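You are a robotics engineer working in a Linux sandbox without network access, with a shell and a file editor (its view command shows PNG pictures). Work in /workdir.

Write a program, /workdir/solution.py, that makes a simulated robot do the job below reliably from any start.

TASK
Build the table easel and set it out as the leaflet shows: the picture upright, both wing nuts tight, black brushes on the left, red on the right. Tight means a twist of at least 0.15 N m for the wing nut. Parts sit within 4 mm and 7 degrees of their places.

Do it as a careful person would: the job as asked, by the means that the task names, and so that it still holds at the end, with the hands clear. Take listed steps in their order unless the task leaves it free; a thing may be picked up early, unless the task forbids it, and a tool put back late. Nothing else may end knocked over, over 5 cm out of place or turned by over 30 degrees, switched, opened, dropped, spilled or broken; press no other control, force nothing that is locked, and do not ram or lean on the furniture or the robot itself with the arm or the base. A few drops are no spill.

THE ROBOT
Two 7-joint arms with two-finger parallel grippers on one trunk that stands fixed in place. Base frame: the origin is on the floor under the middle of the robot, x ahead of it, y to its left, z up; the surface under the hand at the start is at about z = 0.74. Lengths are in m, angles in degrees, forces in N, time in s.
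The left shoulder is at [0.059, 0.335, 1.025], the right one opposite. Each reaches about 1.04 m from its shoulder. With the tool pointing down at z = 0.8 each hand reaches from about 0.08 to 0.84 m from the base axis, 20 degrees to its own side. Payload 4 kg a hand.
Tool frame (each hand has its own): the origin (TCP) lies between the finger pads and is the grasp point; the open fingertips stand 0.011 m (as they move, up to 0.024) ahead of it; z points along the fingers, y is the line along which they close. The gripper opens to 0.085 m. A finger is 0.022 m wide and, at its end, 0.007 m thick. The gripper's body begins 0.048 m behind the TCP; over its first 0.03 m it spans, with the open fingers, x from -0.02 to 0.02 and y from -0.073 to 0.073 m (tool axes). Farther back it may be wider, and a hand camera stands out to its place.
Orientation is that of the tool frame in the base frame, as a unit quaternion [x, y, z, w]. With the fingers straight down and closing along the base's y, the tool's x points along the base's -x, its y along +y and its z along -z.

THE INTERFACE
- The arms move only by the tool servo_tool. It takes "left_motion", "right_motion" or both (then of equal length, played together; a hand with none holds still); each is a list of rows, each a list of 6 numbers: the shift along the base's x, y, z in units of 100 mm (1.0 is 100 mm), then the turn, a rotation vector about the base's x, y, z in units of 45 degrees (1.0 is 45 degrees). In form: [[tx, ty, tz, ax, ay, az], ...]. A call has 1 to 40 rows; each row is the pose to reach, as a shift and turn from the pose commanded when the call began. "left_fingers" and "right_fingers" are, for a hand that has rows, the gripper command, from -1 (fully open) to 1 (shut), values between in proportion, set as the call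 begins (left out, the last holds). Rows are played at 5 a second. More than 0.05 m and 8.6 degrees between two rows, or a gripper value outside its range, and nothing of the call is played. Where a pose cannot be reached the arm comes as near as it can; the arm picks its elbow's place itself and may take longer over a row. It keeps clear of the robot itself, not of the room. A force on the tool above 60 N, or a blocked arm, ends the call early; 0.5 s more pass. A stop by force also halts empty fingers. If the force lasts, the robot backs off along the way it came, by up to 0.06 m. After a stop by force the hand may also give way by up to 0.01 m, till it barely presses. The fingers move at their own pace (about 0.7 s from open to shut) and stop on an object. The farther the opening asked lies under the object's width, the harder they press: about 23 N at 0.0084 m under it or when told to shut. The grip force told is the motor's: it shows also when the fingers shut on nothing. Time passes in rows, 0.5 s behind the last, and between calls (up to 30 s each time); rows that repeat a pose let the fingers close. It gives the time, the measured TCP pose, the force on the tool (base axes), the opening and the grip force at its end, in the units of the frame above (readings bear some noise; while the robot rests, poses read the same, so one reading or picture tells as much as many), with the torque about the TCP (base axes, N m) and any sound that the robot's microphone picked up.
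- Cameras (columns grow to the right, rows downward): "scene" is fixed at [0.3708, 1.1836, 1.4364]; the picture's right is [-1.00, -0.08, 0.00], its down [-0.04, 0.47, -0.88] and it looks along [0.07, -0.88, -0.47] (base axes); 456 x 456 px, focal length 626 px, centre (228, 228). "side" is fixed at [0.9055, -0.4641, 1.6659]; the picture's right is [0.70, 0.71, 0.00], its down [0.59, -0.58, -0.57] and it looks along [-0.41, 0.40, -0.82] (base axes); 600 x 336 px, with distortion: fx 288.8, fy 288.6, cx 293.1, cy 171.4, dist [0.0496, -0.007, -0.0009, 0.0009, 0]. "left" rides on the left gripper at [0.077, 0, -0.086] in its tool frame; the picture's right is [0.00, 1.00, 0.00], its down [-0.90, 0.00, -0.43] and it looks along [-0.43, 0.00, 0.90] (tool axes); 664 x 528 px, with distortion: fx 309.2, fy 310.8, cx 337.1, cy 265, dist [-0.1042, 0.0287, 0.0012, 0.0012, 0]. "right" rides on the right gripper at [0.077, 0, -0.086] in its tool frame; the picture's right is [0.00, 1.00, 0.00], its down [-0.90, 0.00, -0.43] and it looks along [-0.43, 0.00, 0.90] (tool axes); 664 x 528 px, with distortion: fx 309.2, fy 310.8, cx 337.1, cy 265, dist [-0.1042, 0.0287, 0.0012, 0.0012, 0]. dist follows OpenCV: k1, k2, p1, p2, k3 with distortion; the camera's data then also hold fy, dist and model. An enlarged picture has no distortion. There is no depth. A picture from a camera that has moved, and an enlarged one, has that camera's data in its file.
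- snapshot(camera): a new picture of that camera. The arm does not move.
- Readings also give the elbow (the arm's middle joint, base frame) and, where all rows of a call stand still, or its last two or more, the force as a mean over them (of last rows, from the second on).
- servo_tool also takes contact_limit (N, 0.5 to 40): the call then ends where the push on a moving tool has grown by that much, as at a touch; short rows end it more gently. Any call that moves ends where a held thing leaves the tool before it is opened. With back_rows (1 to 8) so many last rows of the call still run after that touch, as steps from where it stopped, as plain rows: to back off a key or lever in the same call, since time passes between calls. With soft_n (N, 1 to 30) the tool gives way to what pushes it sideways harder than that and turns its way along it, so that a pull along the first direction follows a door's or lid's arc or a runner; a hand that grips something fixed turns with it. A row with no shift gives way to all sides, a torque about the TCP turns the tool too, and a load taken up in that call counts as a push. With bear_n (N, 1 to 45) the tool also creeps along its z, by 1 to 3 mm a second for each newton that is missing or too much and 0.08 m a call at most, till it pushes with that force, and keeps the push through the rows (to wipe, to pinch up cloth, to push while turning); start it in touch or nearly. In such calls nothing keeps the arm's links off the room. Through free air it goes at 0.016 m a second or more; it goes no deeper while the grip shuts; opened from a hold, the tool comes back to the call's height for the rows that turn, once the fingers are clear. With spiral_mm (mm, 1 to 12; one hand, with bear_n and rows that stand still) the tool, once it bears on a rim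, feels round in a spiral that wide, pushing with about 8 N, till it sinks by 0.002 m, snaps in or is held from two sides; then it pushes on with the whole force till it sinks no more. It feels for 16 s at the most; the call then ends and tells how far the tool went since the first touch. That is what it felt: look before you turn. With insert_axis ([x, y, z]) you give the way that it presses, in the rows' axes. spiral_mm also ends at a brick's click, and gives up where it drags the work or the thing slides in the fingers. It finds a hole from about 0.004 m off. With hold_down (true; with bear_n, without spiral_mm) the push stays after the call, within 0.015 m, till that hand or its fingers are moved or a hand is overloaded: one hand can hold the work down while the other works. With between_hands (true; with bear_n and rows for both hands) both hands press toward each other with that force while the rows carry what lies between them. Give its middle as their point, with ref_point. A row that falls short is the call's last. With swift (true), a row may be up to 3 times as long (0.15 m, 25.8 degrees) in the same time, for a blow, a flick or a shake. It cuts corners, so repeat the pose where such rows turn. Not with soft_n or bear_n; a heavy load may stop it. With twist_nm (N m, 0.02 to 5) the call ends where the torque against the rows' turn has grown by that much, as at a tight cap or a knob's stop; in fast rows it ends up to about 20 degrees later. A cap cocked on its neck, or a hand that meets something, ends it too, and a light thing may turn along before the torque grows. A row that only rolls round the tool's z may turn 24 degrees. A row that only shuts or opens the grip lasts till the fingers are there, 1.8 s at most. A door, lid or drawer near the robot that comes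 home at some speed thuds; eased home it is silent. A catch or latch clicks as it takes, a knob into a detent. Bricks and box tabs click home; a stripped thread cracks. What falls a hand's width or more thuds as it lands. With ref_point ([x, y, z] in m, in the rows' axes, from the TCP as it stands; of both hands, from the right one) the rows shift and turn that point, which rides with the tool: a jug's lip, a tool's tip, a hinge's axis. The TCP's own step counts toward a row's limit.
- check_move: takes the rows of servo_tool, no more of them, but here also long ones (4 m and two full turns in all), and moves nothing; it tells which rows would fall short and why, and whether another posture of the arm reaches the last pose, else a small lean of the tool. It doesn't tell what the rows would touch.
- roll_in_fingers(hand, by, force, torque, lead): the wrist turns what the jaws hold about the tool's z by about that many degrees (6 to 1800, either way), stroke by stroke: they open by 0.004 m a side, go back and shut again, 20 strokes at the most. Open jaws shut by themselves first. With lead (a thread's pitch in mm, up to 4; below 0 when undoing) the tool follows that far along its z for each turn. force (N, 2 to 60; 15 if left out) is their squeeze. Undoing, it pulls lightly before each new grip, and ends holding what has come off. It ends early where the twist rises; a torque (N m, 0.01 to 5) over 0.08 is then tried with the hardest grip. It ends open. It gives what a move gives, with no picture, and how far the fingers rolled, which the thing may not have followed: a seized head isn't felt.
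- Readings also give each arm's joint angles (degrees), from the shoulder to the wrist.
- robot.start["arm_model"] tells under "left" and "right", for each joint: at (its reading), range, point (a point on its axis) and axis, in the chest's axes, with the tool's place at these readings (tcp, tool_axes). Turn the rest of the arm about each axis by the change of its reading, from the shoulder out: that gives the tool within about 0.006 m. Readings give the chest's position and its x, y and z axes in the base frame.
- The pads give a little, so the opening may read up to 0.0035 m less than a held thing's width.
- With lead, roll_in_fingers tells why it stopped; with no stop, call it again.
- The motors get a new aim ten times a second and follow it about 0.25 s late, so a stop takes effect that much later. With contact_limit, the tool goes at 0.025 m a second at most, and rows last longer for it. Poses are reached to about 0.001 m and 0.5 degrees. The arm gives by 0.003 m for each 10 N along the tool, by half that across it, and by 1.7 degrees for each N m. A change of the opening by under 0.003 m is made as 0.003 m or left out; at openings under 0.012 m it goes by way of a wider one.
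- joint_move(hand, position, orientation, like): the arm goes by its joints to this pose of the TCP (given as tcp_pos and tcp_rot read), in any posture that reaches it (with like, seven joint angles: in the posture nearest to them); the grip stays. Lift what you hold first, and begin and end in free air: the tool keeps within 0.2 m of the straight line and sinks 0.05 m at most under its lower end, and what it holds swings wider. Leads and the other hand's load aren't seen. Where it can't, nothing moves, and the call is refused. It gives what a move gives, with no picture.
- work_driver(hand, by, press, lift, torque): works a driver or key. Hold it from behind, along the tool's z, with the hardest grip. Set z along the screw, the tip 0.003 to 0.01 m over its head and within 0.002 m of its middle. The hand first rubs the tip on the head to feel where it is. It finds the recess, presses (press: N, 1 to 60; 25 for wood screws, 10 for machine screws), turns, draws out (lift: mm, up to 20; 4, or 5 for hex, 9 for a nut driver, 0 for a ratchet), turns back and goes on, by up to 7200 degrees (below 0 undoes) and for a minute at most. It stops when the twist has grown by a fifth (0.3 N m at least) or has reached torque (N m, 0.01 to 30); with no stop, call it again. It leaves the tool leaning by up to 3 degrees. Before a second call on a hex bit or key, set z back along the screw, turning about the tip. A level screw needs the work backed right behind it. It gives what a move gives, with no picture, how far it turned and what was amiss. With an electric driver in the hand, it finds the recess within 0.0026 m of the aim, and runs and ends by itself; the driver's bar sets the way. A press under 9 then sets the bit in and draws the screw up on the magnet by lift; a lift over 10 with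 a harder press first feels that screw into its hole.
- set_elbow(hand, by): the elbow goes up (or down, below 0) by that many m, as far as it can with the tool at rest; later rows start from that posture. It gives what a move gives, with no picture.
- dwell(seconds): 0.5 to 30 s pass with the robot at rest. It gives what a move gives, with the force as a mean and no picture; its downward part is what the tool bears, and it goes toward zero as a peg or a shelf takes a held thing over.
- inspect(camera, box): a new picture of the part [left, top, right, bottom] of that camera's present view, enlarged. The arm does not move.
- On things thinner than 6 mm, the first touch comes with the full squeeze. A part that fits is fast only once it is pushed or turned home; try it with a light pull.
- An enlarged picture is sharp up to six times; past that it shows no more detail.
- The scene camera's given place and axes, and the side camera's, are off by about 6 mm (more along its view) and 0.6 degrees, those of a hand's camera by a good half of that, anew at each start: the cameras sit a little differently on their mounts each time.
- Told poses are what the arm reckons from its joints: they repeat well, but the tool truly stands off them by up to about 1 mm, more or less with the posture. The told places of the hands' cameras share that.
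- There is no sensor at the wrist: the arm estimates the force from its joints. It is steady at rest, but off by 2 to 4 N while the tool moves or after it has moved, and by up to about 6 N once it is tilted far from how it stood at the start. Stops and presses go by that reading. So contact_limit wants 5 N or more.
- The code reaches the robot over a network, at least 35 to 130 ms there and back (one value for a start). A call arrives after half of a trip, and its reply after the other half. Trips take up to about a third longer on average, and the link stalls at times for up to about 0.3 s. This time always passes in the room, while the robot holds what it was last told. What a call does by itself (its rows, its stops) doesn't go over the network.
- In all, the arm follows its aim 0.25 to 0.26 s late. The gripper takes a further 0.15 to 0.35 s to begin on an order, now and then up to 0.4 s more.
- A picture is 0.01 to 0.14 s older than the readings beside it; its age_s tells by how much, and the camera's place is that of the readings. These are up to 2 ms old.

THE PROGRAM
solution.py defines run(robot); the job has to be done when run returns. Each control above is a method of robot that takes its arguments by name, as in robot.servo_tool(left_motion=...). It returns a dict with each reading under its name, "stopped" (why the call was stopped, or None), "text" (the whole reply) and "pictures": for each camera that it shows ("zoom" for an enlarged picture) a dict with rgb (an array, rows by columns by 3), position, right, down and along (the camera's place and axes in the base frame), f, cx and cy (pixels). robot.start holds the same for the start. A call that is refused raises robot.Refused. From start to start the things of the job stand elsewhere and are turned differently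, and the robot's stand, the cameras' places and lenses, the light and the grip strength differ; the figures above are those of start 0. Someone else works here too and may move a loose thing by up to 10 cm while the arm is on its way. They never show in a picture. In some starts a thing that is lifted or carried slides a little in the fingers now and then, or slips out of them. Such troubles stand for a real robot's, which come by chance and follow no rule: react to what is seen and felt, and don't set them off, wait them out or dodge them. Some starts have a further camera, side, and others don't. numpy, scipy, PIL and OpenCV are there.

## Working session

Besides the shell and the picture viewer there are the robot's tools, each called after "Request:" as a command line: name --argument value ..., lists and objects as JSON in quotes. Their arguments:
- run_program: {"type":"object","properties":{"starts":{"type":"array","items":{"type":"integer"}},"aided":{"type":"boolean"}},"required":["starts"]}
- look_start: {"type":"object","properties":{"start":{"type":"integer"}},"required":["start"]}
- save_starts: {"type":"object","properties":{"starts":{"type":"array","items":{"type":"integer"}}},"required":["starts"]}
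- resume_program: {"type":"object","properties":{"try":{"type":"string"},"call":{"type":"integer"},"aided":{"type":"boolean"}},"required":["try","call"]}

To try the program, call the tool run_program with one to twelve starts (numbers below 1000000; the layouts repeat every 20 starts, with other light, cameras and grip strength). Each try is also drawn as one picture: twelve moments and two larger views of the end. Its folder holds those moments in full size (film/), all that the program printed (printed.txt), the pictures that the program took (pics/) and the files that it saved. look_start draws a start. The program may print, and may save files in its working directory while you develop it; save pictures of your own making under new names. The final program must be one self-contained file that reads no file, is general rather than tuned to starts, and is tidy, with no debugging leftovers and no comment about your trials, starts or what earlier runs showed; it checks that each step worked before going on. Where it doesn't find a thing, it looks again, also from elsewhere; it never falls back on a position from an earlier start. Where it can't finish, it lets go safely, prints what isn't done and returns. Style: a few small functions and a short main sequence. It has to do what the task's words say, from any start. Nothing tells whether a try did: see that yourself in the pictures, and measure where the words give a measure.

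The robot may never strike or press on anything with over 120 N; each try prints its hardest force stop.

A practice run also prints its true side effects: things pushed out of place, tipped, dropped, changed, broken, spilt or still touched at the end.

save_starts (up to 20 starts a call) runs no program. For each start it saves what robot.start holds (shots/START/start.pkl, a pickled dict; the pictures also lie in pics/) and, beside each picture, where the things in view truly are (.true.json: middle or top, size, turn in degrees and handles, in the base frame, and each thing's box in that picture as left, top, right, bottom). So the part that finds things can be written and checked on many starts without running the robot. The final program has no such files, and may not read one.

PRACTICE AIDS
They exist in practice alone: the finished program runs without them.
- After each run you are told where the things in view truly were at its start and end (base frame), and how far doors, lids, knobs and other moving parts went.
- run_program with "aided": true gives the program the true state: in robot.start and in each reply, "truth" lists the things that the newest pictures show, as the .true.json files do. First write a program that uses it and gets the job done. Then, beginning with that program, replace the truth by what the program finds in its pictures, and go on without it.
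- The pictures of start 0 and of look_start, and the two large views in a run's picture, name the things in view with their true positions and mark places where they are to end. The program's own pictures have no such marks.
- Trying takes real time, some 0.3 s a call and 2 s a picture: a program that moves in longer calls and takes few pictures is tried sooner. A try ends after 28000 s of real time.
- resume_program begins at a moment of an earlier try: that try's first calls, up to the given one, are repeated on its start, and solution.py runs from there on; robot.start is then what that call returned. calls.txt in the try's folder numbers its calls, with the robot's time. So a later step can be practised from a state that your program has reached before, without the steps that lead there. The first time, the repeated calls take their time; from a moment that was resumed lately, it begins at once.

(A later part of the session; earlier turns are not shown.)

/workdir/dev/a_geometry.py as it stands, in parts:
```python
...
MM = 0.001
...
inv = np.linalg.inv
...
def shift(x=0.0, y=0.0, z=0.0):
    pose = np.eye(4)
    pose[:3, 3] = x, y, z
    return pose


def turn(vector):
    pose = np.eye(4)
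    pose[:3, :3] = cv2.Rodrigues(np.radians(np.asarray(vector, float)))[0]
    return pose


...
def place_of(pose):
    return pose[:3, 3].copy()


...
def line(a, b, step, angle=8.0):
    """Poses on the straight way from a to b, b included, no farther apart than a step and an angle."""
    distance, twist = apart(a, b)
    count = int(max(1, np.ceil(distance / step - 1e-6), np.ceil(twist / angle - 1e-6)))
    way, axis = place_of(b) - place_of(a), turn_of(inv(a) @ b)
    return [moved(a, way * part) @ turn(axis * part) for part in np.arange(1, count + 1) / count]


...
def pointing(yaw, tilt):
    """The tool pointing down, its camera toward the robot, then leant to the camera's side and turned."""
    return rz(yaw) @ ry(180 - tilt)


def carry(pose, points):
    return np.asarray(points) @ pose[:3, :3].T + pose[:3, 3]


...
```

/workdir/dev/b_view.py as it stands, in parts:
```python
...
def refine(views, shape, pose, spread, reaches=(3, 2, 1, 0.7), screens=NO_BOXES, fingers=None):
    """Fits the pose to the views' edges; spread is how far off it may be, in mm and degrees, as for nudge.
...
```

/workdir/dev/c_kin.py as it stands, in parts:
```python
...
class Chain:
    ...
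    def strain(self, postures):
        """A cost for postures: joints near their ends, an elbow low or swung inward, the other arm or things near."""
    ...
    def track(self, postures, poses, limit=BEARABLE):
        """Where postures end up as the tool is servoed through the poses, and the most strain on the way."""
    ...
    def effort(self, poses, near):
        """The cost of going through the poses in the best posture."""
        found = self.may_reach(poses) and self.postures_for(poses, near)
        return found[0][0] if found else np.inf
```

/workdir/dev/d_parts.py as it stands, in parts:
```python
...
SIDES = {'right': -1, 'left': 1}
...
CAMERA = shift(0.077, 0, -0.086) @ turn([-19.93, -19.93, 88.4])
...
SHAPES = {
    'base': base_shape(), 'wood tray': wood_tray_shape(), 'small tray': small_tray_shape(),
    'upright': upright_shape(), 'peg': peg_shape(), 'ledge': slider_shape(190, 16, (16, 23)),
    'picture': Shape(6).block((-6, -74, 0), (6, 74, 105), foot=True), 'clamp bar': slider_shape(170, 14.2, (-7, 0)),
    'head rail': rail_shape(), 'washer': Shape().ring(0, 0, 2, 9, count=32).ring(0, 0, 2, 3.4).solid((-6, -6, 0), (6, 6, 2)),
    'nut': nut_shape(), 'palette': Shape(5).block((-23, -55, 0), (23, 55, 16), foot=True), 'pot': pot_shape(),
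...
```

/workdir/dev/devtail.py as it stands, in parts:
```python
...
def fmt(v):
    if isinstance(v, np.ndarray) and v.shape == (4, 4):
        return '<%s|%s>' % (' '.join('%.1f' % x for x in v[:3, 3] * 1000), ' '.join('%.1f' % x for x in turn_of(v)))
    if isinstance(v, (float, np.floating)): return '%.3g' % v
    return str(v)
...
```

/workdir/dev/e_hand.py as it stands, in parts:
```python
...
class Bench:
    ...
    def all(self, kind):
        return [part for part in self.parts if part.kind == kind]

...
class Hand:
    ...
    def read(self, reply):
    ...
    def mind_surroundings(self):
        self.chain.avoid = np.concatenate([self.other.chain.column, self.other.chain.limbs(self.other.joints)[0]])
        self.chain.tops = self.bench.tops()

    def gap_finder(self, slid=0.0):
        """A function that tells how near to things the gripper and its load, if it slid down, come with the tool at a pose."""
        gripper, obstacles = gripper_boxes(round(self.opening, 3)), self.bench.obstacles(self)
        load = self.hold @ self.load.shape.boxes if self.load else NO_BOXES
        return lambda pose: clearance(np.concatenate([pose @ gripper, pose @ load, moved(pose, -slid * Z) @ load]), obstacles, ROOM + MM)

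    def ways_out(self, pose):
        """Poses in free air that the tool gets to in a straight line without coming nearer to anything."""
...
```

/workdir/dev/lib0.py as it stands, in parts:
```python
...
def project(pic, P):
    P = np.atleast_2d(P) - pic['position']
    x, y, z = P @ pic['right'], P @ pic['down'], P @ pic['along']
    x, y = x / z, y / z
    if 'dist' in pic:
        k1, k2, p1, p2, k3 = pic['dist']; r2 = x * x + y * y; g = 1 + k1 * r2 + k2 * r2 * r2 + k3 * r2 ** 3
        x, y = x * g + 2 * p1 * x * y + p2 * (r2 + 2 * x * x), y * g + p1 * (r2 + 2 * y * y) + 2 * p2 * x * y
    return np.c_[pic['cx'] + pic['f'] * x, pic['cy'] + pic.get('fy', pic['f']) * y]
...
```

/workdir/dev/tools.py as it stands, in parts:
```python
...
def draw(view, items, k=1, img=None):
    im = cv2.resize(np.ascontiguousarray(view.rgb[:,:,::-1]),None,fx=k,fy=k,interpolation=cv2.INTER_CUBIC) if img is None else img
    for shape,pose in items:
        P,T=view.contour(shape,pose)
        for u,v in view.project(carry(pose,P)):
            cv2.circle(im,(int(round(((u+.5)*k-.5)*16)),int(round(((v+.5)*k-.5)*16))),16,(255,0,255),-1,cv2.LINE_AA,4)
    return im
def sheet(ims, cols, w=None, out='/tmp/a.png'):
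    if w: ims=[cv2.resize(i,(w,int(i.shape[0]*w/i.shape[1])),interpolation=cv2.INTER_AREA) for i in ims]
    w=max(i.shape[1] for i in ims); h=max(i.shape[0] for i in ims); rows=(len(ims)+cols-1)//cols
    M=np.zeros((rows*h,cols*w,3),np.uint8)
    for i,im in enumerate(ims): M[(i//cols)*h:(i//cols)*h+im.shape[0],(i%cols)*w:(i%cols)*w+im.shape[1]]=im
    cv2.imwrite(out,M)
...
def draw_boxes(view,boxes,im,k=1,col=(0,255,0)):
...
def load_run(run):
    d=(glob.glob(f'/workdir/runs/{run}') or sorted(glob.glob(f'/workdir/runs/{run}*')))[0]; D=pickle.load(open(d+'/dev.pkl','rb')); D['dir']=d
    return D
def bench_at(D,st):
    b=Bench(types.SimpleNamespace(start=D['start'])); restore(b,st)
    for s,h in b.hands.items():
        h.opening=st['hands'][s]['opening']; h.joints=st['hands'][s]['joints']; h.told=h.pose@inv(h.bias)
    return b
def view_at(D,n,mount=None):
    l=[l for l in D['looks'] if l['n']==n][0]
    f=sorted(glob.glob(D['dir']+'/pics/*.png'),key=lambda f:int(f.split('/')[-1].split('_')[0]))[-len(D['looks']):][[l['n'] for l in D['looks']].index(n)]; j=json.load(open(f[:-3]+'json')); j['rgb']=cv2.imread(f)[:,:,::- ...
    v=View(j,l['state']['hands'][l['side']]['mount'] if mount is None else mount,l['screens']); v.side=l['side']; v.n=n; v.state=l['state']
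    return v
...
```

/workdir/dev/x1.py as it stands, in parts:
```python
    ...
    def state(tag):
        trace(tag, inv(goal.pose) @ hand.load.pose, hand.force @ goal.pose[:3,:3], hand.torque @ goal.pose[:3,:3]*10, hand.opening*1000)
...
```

```bash
cd /workdir; grep "recognise clamp\|plan clamp\|TROUBLE\|group clamp" runs/036_start86/log.txt | awk '{s=0; if($0~/recognise/){ if(match($0,/> \[[0-9. ]*\]/)){t=substr($0,RSTART+3,RLENGTH-4); split(t,a," "); s=(a[1]+a[2])/2}; if(s<0.55) next}; print}' | sed 's/ [0-9]*s\]/]/' | cut -c1-150 | head -50; grep -h "recognise clamp" runs/035_start66/log.txt | head -4 | cut -c1-150
```

```text
[467] recognise clamp bar <648.2 290.6 748.7|0.4 13.9 -5.0> [0.51 0.75] [0.31 0.45] -3.15
[467] recognise clamp bar <648.4 292.9 758.8|7.5 173.6 -0.3> [0.59 0.51] [0.35 0.5 ] -4
[529] recognise clamp bar <618.2 427.2 761.4|-72.0 -72.0 -67.6> [0.52 0.58] [0.32 0.14] -3.46
[556] recognise clamp bar <767.6 -401.0 749.4|0.8 176.5 -2.7> [0.66 0.7 ] [0.17 0.16] -8.91
[556] recognise clamp bar <744.1 -385.0 759.1|-3.7 91.4 -4.7> [0.36 0.8 ] [0.12 0.08] -13.1
[556] recognise clamp bar <744.1 -385.0 759.1|-3.7 91.4 -4.7> [0.36 0.8 ] [0.12 0.08] -13.1
[576] recognise clamp bar <748.2 -155.6 767.1|0.6 92.0 -0.6> [0.76 0.4 ] [0.05 0.14] 2.64
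[576] recognise clamp bar <748.2 -155.6 767.1|0.6 92.0 -0.6> [0.76 0.4 ] [0.05 0.14] 2.64
[689] recognise clamp bar <727.5 425.4 759.7|-67.4 68.0 70.7> [0.67 0.58] [0.39 0.51] -5.04
[689] recognise clamp bar <727.5 425.4 759.7|-67.4 68.0 70.7> [0.67 0.58] [0.39 0.51] -5.04
[689] recognise clamp bar <703.3 425.1 759.5|-68.5 -67.6 -69.4> [0.58 0.6 ] [0.38 0.47] -5.83
[708] recognise clamp bar <744.4 -299.7 763.8|124.8 -0.6 128.9> [0.77 0.44] [0.09 0.1 ] -0.611
[708] recognise clamp bar <744.8 -296.6 764.2|0.3 87.3 -0.8> [0.79 0.46] [0.07 0.12] -0.239
[708] recognise clamp bar <744.8 -296.6 764.2|0.3 87.3 -0.8> [0.79 0.46] [0.07 0.12] -0.239
[713] recognise clamp bar <629.2 -794.7 750.1|180.0 0.1 -0.6> [0.52 0.66] [0.09 0.05] -4.25
[805] recognise clamp bar <771.3 -317.9 751.2|-1.4 -177.3 0.4> [0.6  0.67] [0.1  0.05] -4.56
[805] recognise clamp bar <768.5 -309.7 742.2|-0.0 7.7 -0.7> [0.49 0.63] [0.15 0.09] -2.21
[805] recognise clamp bar <768.5 -309.7 742.2|-0.0 7.7 -0.7> [0.49 0.63] [0.15 0.09] -2.21
[810] recognise clamp bar <685.3 -738.6 748.7|-125.5 -125.7 -3.9> [0.73 0.7 ] [0.12 0.08] -7.11
[810] recognise clamp bar <684.9 -736.0 757.4|-125.9 125.7 3.3> [0.75 0.51] [0.11 0.05] 1.88
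[820] recognise clamp bar <771.5 -217.4 755.5|-1.1 -179.6 0.1> [0.78 0.57] [0.01 0.04] 1.03
[820] recognise clamp bar <770.9 -186.7 741.6|-0.0 4.5 -0.7> [0.58 0.58] [0.03 0.09] -3.92
[820] recognise clamp bar <770.9 -186.7 741.6|-0.0 4.5 -0.7> [0.58 0.58] [0.03 0.09] -3.92
[820] TROUBLE clamp bar the clamp bar was not found
[834] recognise clamp bar <648.0 289.8 757.4|7.6 172.8 -0.3> [0.7  0.56] [0.47 0.34] -4.67
[834] recognise clamp bar <646.5 289.9 757.0|-179.5 8.0 6.8> [0.47 0.69] [0.44 0.19] -5.99
[875] recognise clamp bar <647.9 290.3 756.4|7.7 173.9 -2.2> [0.69 0.45] [0.48 0.23] -4.89
[924] recognise clamp bar <770.2 -182.0 743.4|0.1 7.9 -0.7> [0.63 0.64] [0.07 0.04] -0.896
[924] recognise clamp bar <770.2 -182.0 743.4|0.1 7.9 -0.7> [0.63 0.64] [0.07 0.04] -0.896
[924] recognise clamp bar <770.2 -182.0 743.4|0.1 7.9 -0.7> [0.63 0.64] [0.07 0.04] -0.896
[929] recognise clamp bar <769.2 -274.7 742.8|-0.0 7.8 -0.7> [0.65 0.61] [0.07 0.12] -1.53
[929] recognise clamp bar <769.2 -274.7 742.8|-0.0 7.8 -0.7> [0.65 0.61] [0.07 0.12] -1.53
[929] recognise clamp bar <769.2 -274.7 742.8|-0.0 7.8 -0.7> [0.65 0.61] [0.07 0.12] -1.53
[1048] recognise clamp bar <766.3 -356.6 757.9|179.9 -1.0 2.1> [0.65 0.66] [0.06 0.08] 3.06
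[1068] recognise clamp bar <771.7 -367.7 754.9|179.6 -1.1 10.2> [0.66 0.48] [0.12 0.32] -2.06
[1068] recognise clamp bar <771.4 -395.8 754.9|0.9 173.5 -0.0> [0.57 0.54] [0.16 0.42] -1.95
[1073] recognise clamp bar <767.9 -288.8 757.4|180.0 -1.0 0.9> [0.58 0.71] [0.05 0.11] 2.95
[1088] recognise clamp bar <769.3 -175.8 757.2|179.9 -1.1 0.1> [0.56 0.69] [0.06 0.07] 2.81
[1088] recognise clamp bar <769.1 -198.6 757.3|1.1 179.8 -0.1> [0.52 0.66] [0.06 0.07] 2.96
[1130] recognise clamp bar <767.8 -289.9 757.1|179.9 -1.1 -0.4> [0.53 0.7 ] [0.05 0.08] 2.72
[1130] recognise clamp bar <768.7 -305.1 741.6|0.0 8.7 -0.7> [0.58 0.52] [0.07 0.15] -2.35
[1130] recognise clamp bar <768.7 -305.1 741.6|0.0 8.7 -0.7> [0.58 0.52] [0.07 0.15] -2.35
[1189] recognise clamp bar <291.1 -194.6 764.0|0.4 -78.9 -0.3> [0.71 0.6 ] [0.57 0.2 ] -1.56
[1189] recognise clamp bar <312.5 -224.0 750.3|-0.0 178.6 0.9> [0.46 0.66] [0.01 0.01] -5.42
[1194] recognise clamp bar <629.3 -794.8 749.9|-0.1 179.9 -0.1> [0.67 0.69] [0.14 0.07] -4.43
[1194] recognise clamp bar <624.9 -794.7 750.6|179.7 0.1 9.5> [0.73 0.49] [0.24 0.07] -6.09
[1227] recognise clamp bar <768.6 -298.5 743.6|0.0 6.1 -0.7> [0.59 0.52] [0.09 0.1 ] -1.21
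[1227] recognise clamp bar <761.9 -301.3 762.0|-0.6 -88.0 -0.5> [0.49 0.63] [0.14 0.12] -2.33
[1232] recognise clamp bar <684.4 -735.4 759.0|-125.1 126.0 7.7> [0.71 0.42] [0.12 0.09] -0.0359
[1232] recognise clamp bar <685.6 -738.5 747.0|-124.2 -124.6 -6.2> [0.6 0.6] [0.14 0.06] -9.57
[389 601s] recognise clamp bar <644.1 289.9 748.3|0.1 6.7 -4.8> [0.72 0.53] [0.41 0.4 ] -6.3
[389 601s] recognise clamp bar <644.1 289.9 748.3|0.1 6.7 -4.8> [0.72 0.53] [0.41 0.4 ] -6.3
[394 612s] recognise clamp bar <643.8 242.0 752.7|179.5 -7.6 0.9> [0.61 0.63] [0.17 0.17] -8.7
[394 612s] recognise clamp bar <650.0 247.2 756.3|-7.7 -168.6 0.4> [0.48 0.55] [0.2 0.2] -3.45
```

```bash
cd /workdir; python3 - <<'EOF'
exec(open('/workdir/dev/tools.py').read())
D=load_run('036_start86'); print([(l['n']) for l in D['looks'] if 450<=l['n']<=470],[(l['n']) for l in D['looks'] if 820<=l['n']<=836])
print(fmt([p for p in D['looks'][-1]['state']['parts'] if p['kind']=='wood tray'][0]['pose']))
EOF
grep "^\[467\|^\[462" runs/036_start86/log.txt | cut -c1-150;  grep "recognise clamp" runs/036_start86/log.txt | head -6 | cut -c1-150
```

```text
[456, 460, 467, 470] [820, 827, 834]
<487.5 284.4 740.0|0.0 -0.0 -0.3>
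[467 760s] recognise clamp bar <648.2 290.6 748.7|0.4 13.9 -5.0> [0.51 0.75] [0.31 0.45] -3.15
[467 760s] recognise clamp bar <648.4 292.9 758.8|7.5 173.6 -0.3> [0.59 0.51] [0.35 0.5 ] -4
[467 760s] recognise clamp bar <648.3 290.6 740.4|-17.5 0.7 174.2> [0.39 0.45] [0.25 0.4 ] -7.19
[467 760s] recognise clamp bar <648.2 290.6 748.7|0.4 13.9 -5.0> [0.51 0.75] [0.31 0.45] -3.15
[467 760s] recognise clamp bar <648.4 292.9 758.8|7.5 173.6 -0.3> [0.59 0.51] [0.35 0.5 ] -4
[467 760s] recognise clamp bar <648.3 290.6 740.4|-17.5 0.7 174.2> [0.39 0.45] [0.25 0.4 ] -7.19
[472 768s] recognise clamp bar <644.4 242.7 759.5|7.4 171.9 0.4> [0.42 0.35] [0.31 0.13] -6.7
[472 768s] recognise clamp bar <640.9 241.9 754.7|-177.1 -1.2 0.8> [0.2  0.35] [0.35 0.19] -7.03
[472 768s] recognise clamp bar <645.2 244.6 737.0|-6.0 0.7 174.9> [0.31 0.29] [0.28 0.16] -9.03
```

```bash
cd /workdir; python3 - <<'EOF'
exec(open('/workdir/dev/tools.py').read())
D=load_run('036_start86'); ims=[]
def P(s):
    a,b=s.split('|'); return shift(*np.array(a.split(),float)*MM)@turn(np.array(b.split(),float))
for n in (460,467,827,834):
    v=view_at(D,n); ims.append(draw(v,[(SHAPES['clamp bar'],P('648.2 290.6 748.7|0.4 13.9 -5.0'))]))
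sheet(ims,2)
EOF
```

```text
(no output)
```

View /tmp/a.png

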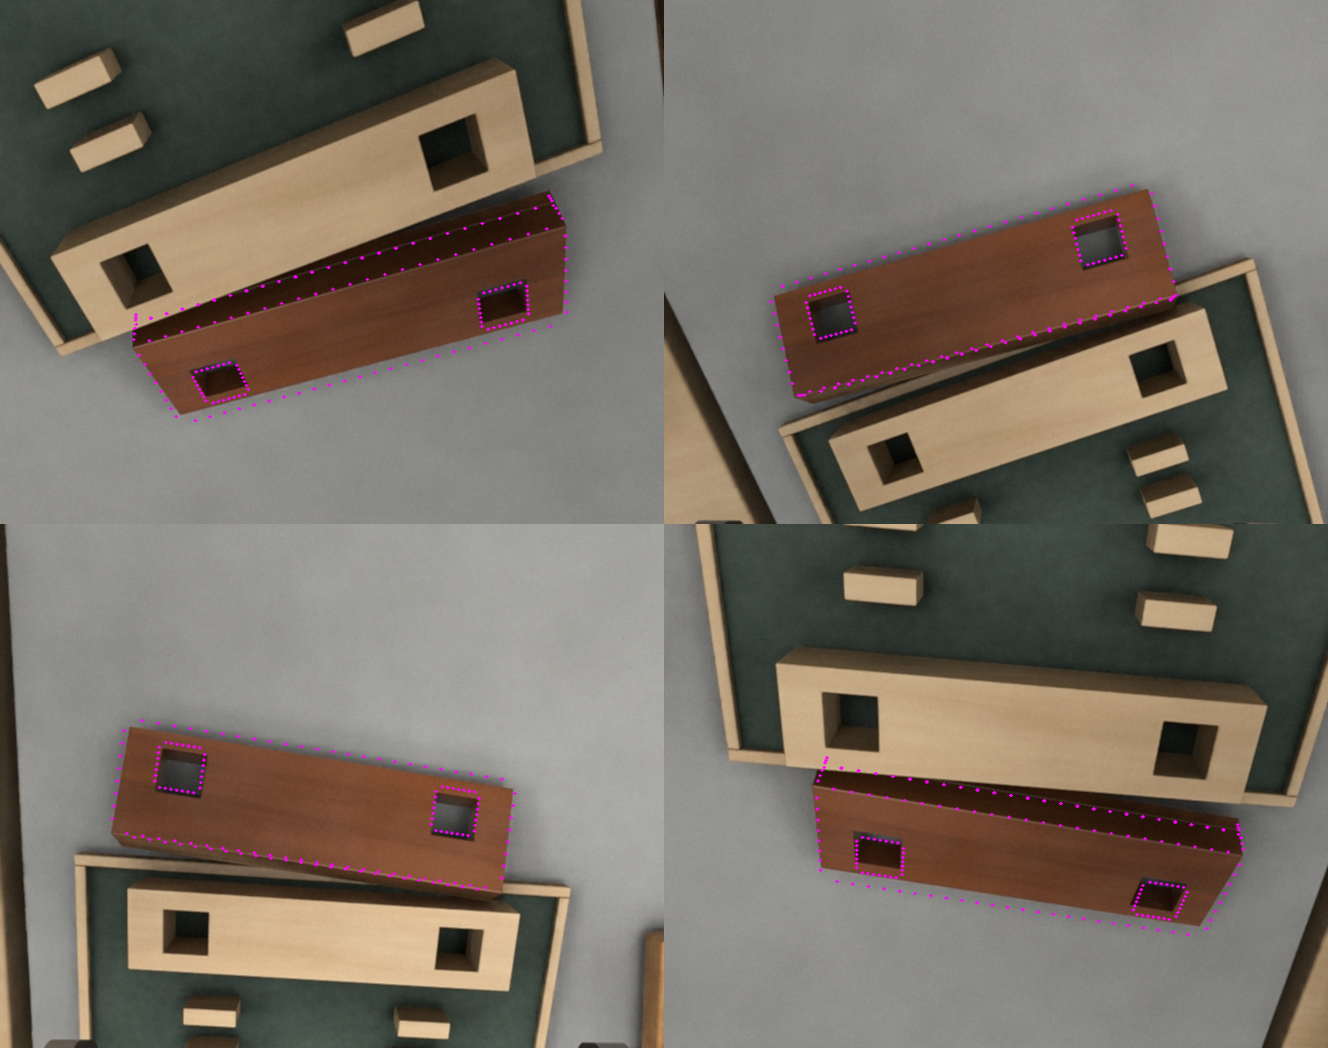

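```bash
cd /workdir; cat > /tmp/p1.py <<'EOF'
exec(open('/workdir/dev/tools.py').read())
for r,n in (('036_start83',244),('036_start82',1488)):
    D=load_run(r); b=bench_at(D,D['states'][n])
    for s,h in b.hands.items(): print(r,s,fmt(h.pose),h.joints,'gap',h.gap_finder()(h.pose))
    for s,h in b.hands.items():
        h.mind_surroundings(); outs=h.ways_out(h.pose); print(s,'strain',h.chain.strain(h.joints[None]),'outs',[(place_of(o)-place_of(h.pose)).round(2).tolist() for o in outs],[h.chain.track(h.joints,line(h.pose,o,.03),1e9)[1].round(1)[0] for o in outs])
        print(' efforts',[h.chain.effort([shift(.38,.45*SIDES[s],1.1)@pointing(h.yaw+m,0)],h.joints) for m in (0,25,-25,60,-60)],h.yaw)
EOF
python3 /tmp/p1.py; grep -h "picture" runs/036_start87/log.txt | sed 's/ [0-9]*s\]/]/' | cut -c1-140
```

```text
036_start83 right <496.4 61.9 880.0|-12.3 174.2 -37.8> [ 38.8  65.  -41.7  43.   50.1 102.1 122.3] gap 0.019
036_start83 left <586.0 -79.2 1042.6|140.9 -76.7 16.4> [ 13.9  48.  -44.3  47.8  16.6  76.8  13.3] gap 0.019
right strain [3.17] outs [[0.0, 0.0, 0.0], [0.0, 0.0, 0.04], [0.0, 0.0, 0.08], [0.0, 0.0, 0.15], [-0.06, 0.0, 0.06], [-0.11, 0.0, 0.11], [-0.18, 0.0, 0.18], [-0.05, 0.0, 0.25], [-0.01, 0.05, 0.25], [-0.01, 0.06, 0.14], [-0.01, 0.11, 0.24], [0.0, -0.04, 0.14]] [np.float64(3.1), np.float64(29.6), np.float64(255.6), np.float64(1096.0), np.float64(156.9), np.float64(552.0), np.float64(543.5), np.float64(inf), np.float64(inf), np.float64(inf), np.float64(inf), np.float64(1555.7)]
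 efforts [np.float64(1.774658973387294), np.float64(1.7311951836791333), np.float64(1.5258102685189545), np.float64(1.6908141009895035), np.float64(1.464645385563942)] 8.060788710641527
left strain [0.93] outs [[0.0, 0.0, 0.0], [0.0, 0.0, 0.04], [0.0, 0.0, 0.08], [0.0, 0.0, 0.15], [0.0, 0.0, 0.26], [-0.06, 0.0, 0.06], [-0.11, 0.0, 0.11], [-0.18, 0.0, 0.18], [-0.05, 0.0, 0.25], [-0.0, 0.05, 0.26], [-0.0, 0.06, 0.14], [-0.01, 0.1, 0.24], [0.0, -0.04, 0.14], [0.0, -0.07, 0.25]] [np.float64(1.0), np.float64(0.5), np.float64(0.4), np.float64(inf), np.float64(inf), np.float64(1.8), np.float64(24.1), np.float64(23.5), np.float64(inf), np.float64(inf), np.float64(0.9), np.float64(inf), np.float64(inf), np.float64(inf)]
 efforts [np.float64(1.168855013426634), np.float64(1.1200390033805872), np.float64(1.2219317104760439), np.float64(1.1185500803909743), np.float64(1.2900901881837277)] 122.85944776247246
036_start82 right <677.4 -114.5 1040.5|151.9 -14.0 77.3> [  67.1   35.1   47.8   95.3 -145.4  -23.5  107.5] gap 0.019
036_start82 left <379.8 450.1 1100.1|35.7 176.4 0.1> [  51.1   19.5   97.3   94.3  -19.4   88.4 -110.1] gap 0.019
right strain [274.89] outs [[0.0, 0.0, 0.0], [0.0, 0.0, 0.04], [0.0, 0.0, 0.08], [0.0, 0.0, 0.15], [0.0, 0.0, 0.26], [-0.06, 0.0, 0.06], [-0.11, 0.0, 0.11], [-0.18, 0.0, 0.18], [-0.05, 0.0, 0.25], [-0.07, 0.02, 0.13], [-0.11, 0.03, 0.23], [-0.03, 0.01, 0.02], [-0.12, 0.03, 0.09], [-0.2, 0.06, 0.15], [0.0, 0.04, 0.14], [0.0, 0.07, 0.25], [0.0, -0.04, 0.14], [0.0, -0.07, 0.25]] [np.float64(281.1), np.float64(469.7), np.float64(705.1), np.float64(1229.0), np.float64(2436.9), np.float64(577.0), np.float64(1086.2), np.float64(2736.8), np.float64(2378.8), np.float64(1266.7), np.float64(2558.1), np.float64(408.3), np.float64(1095.9), np.float64(2497.7), np.float64(1433.7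), np.float64(3006.1), np.float64(959.4), np.float64(1792.0)]
 efforts [np.float64(1.0829765153450466), np.float64(0.9742298371545135), np.float64(1.3009506677030787), np.float64(0.8932147203940217), np.float64(1.1369471787799035)] 169.48636455552412
left strain [0.] outs [[0.0, 0.0, 0.0], [0.0, 0.0, 0.04], [0.0, 0.0, 0.08], [0.0, 0.0, 0.15], [0.0, 0.0, 0.26], [-0.06, 0.0, 0.06], [-0.11, 0.0, 0.11], [-0.18, 0.0, 0.18], [-0.05, 0.0, 0.25], [0.0, 0.04, 0.14], [0.0, 0.07, 0.25], [0.0, -0.04, 0.14], [0.0, -0.07, 0.25]] [np.float64(0.0), np.float64(0.0), np.float64(0.6), np.float64(19.8), np.float64(958.0), np.float64(0.8), np.float64(47.9), np.float64(544.6), np.float64(588.4), np.float64(15.9), np.float64(1098.9), np.float64(11.9), np.float64(654.1)]
 efforts [np.float64(0.004585922228169941), np.float64(0.09438143547422387), np.float64(0.12151345170177937), np.float64(0.6731459166646743), np.float64(0.1419960375409179)] -22.856162820591972
[39] packed picture <-0.3 -0.1 -0.0|-0.0 0.2 0.0> 0.942
[370] plan picture 0.903 4 left <0.0 4.4 111.3|119.3 -119.3 15.7> <-0.1 0.0 0.9|0.0 -9.0 0.0>
[374]   group picture 1 inf <-0.4 1.0 0.2|-0.0 -0.0 0.1> 0.981
[379] held picture <0.2 -0.1 0.9|-0.0 -0.1 0.1> 0.977
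[381] held picture <-0.4 -0.1 1.3|-0.0 -0.4 0.0> 0.93
[383] === checkpoint hover picture
[387] held picture <-0.4 -0.1 1.1|-0.0 -0.5 0.0> 0.953
[393] held picture <-0.4 -0.1 1.3|-0.0 -0.2 0.1> 0.907
[412] seated2 picture <-0.8 -0.7 0.2|-0.1 0.7 -0.1> 0.935
[412] === checkpoint done picture
[1415] seated2 picture <0.4 -0.6 5.8|-0.2 -0.0 -0.1> 0.901
[1415] STOPPED the picture has shifted under the clamp bar
```

```bash
cd /workdir; cat > /tmp/t1.py <<'EOF'
exec(open('/workdir/dev/tools.py').read())
out=[]
for r in ('036_start89','036_start97','036_start85','036_start96'):
    D=load_run(r)
    for l in D['looks']:
        if l['n']<600: continue
        T=[p for p in l['state']['parts'] if p['kind']=='small tray'][0]['pose']; C=l['state']['hands'][l['side']]['pose']@CAMERA
        q=carry(inv(C),carry(T,[(-.06,y,.01) for y in (-.08,.08)])); 
        if (q[:,2]>.1).all() and (abs(q[:,:2]/q[:,2:])<.6).all() and q[:,2].max()<.33: out.append((r[-2:],l['n'],(carry(inv(T),place_of(C))*1000).round()))
for o in out[:60]: print(*o,end='; ')
EOF
python3 /tmp/t1.py
```

```text
89 609 [-178.  176.  153.]; 89 618 [-161.  172.  120.]; 89 867 [-116.   89.  274.]; 89 1076 [-42.  88. 285.]; 89 1083 [-171.   24.  260.]; 89 1091 [-42.  42. 284.]; 89 1093 [-174.  -22.  260.]; 89 1123 [-105.  -20.  296.]; 89 1126 [-104.  -16.  285.]; 89 1133 [-248.  -29.  260.]; 89 1155 [-241.  121.  120.]; 89 1201 [-248.  -14.  175.]; 89 1206 [-248.  -14.  140.]; 89 1223 [-151.   94.  197.]; 89 1230 [-129.  129.  281.]; 89 1492 [-110. -124.  263.]; 89 1781 [ -64. -138.  283.]; 89 1784 [-123. -136.  283.]; 89 1789 [-157.   87.  264.]; 89 1791 [-47. -11. 280.]; 89 1962 [  -2. -131.  282.]; 89 1964 [-111. -147.  258.]; 89 1967 [-130.  -73.  281.]; 89 1969 [-232.   33.  264.]; 89 2248 [ 27. -79. 286.]; 97 972 [-169.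  106.  265.]; 97 986 [-176.   63.  264.]; 97 993 [-65. -30. 281.]; 97 1648 [ 119. -147.  286.]; 85 600 [-107.   80.  288.]; 85 603 [-123.  153.  178.]; 85 632 [-128.  146.  176.]; 85 642 [-147.  126.  178.]; 85 663 [ 30.  92. 271.]; 85 666 [ 35.  84. 260.]; 85 673 [-109.   84.  285.]; 85 688 [-136.    8.  296.]; 85 691 [-135.   13.  285.]; 85 698 [ 12.  38. 260.]; 85 709 [-18. -43. 260.]; 85 716 [-160.  -70.  284.]; 85 737 [-118.   -9.  198.]; 85 742 [-135.  -18.  167.]; 85 971 [-20. 184. 148.]; 85 978 [-33. 167. 117.]; 85 1332 [  0.  77. 176.]; 85 1339 [  4.  73. 147.]; 96 858 [-22. 182. 147.]; 96 875 [-66. 116. 192.]; 96 890 [ 19. 130. 272.]; 96 893 [-64. 198. 148.]; 96 901 [-67. 176. 117.]; 
```

```bash
cd /workdir; cat > /tmp/t2.py <<'EOF'
exec(open('/workdir/dev/tools.py').read())
D=load_run('036_start89'); ims=[]
for n in (1083,1133,1091,2248):
    v=view_at(D,n); T=[p for p in v.state['parts'] if p['kind']=='small tray'][0]['pose']
    T,s=refine([v],SHAPES['small tray'],T,(3,3,.3,.1,.1,1)); print(s)
    ims.append(draw_boxes(v,T@SHAPES['small tray'].boxes,draw(v,[]),1))
sheet(ims,2)
EOF
python3 /tmp/t2.py
```

```text
1.0
0.9565217391304348
0.0
1.0
```

View /tmp/a.png

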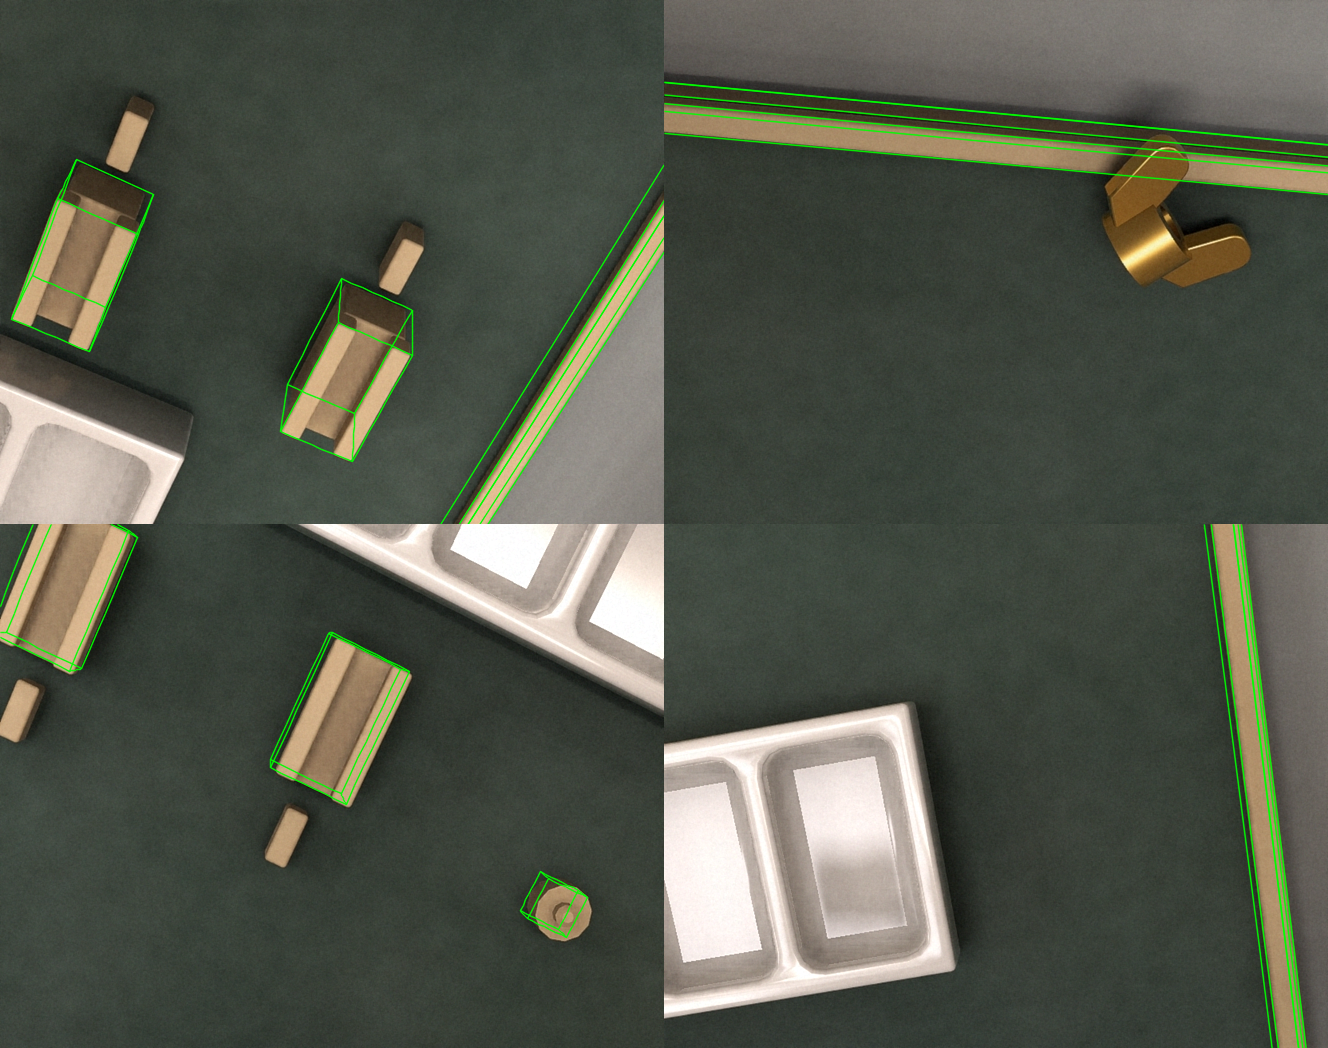

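```bash
cd /workdir; cat > /tmp/t2.py <<'EOF'
exec(open('/workdir/dev/tools.py').read())
D=load_run('036_start97'); ims=[]; c=[]
for l in D['looks']:
    if l['n']<900: continue
    T=[p for p in l['state']['parts'] if p['kind']=='wood tray'][0]['pose']; C=l['state']['hands'][l['side']]['pose']@CAMERA
    q=carry(inv(C),carry(T,[(x,y,.01) for y in (-.08,.08) for x in (-.13,.1)]))
    if (q[:,2]>.1).all() and (abs(q[:,:2]/q[:,2:])<.7).all(): c.append(l['n'])
print(c)
for n in c:
    v=view_at(D,n); T=[p for p in v.state['parts'] if p['kind']=='wood tray'][0]['pose']
    if v.focal[0]>400 or len(ims)>1: continue
    T,s=refine([v],SHAPES['wood tray'],T,(3,3,.3,.1,.1,1)); print(n,s)
    im=draw_boxes(v,T@SHAPES['wood tray'].boxes,draw(v,[],2),2); m=v.project(place_of(T)[None])[0]*2
    ims.append(cv2.getRectSubPix(im,(640,640),tuple(map(float,m))))
sheet(ims,2)
EOF
python3 /tmp/t2.py
```

```text
[1092, 1235, 1236, 1238, 1240, 1284, 1573, 1574, 1576, 1578, 1654, 1655, 1657, 1659, 1714, 1715, 1717, 1719, 1887, 1888, 1890, 1892, 1895, 1994, 1995, 1997, 1999, 2052, 2053, 2055, 2057, 2161, 2173]
1235 0.7692307692307693
1236 0.7692307692307693
```

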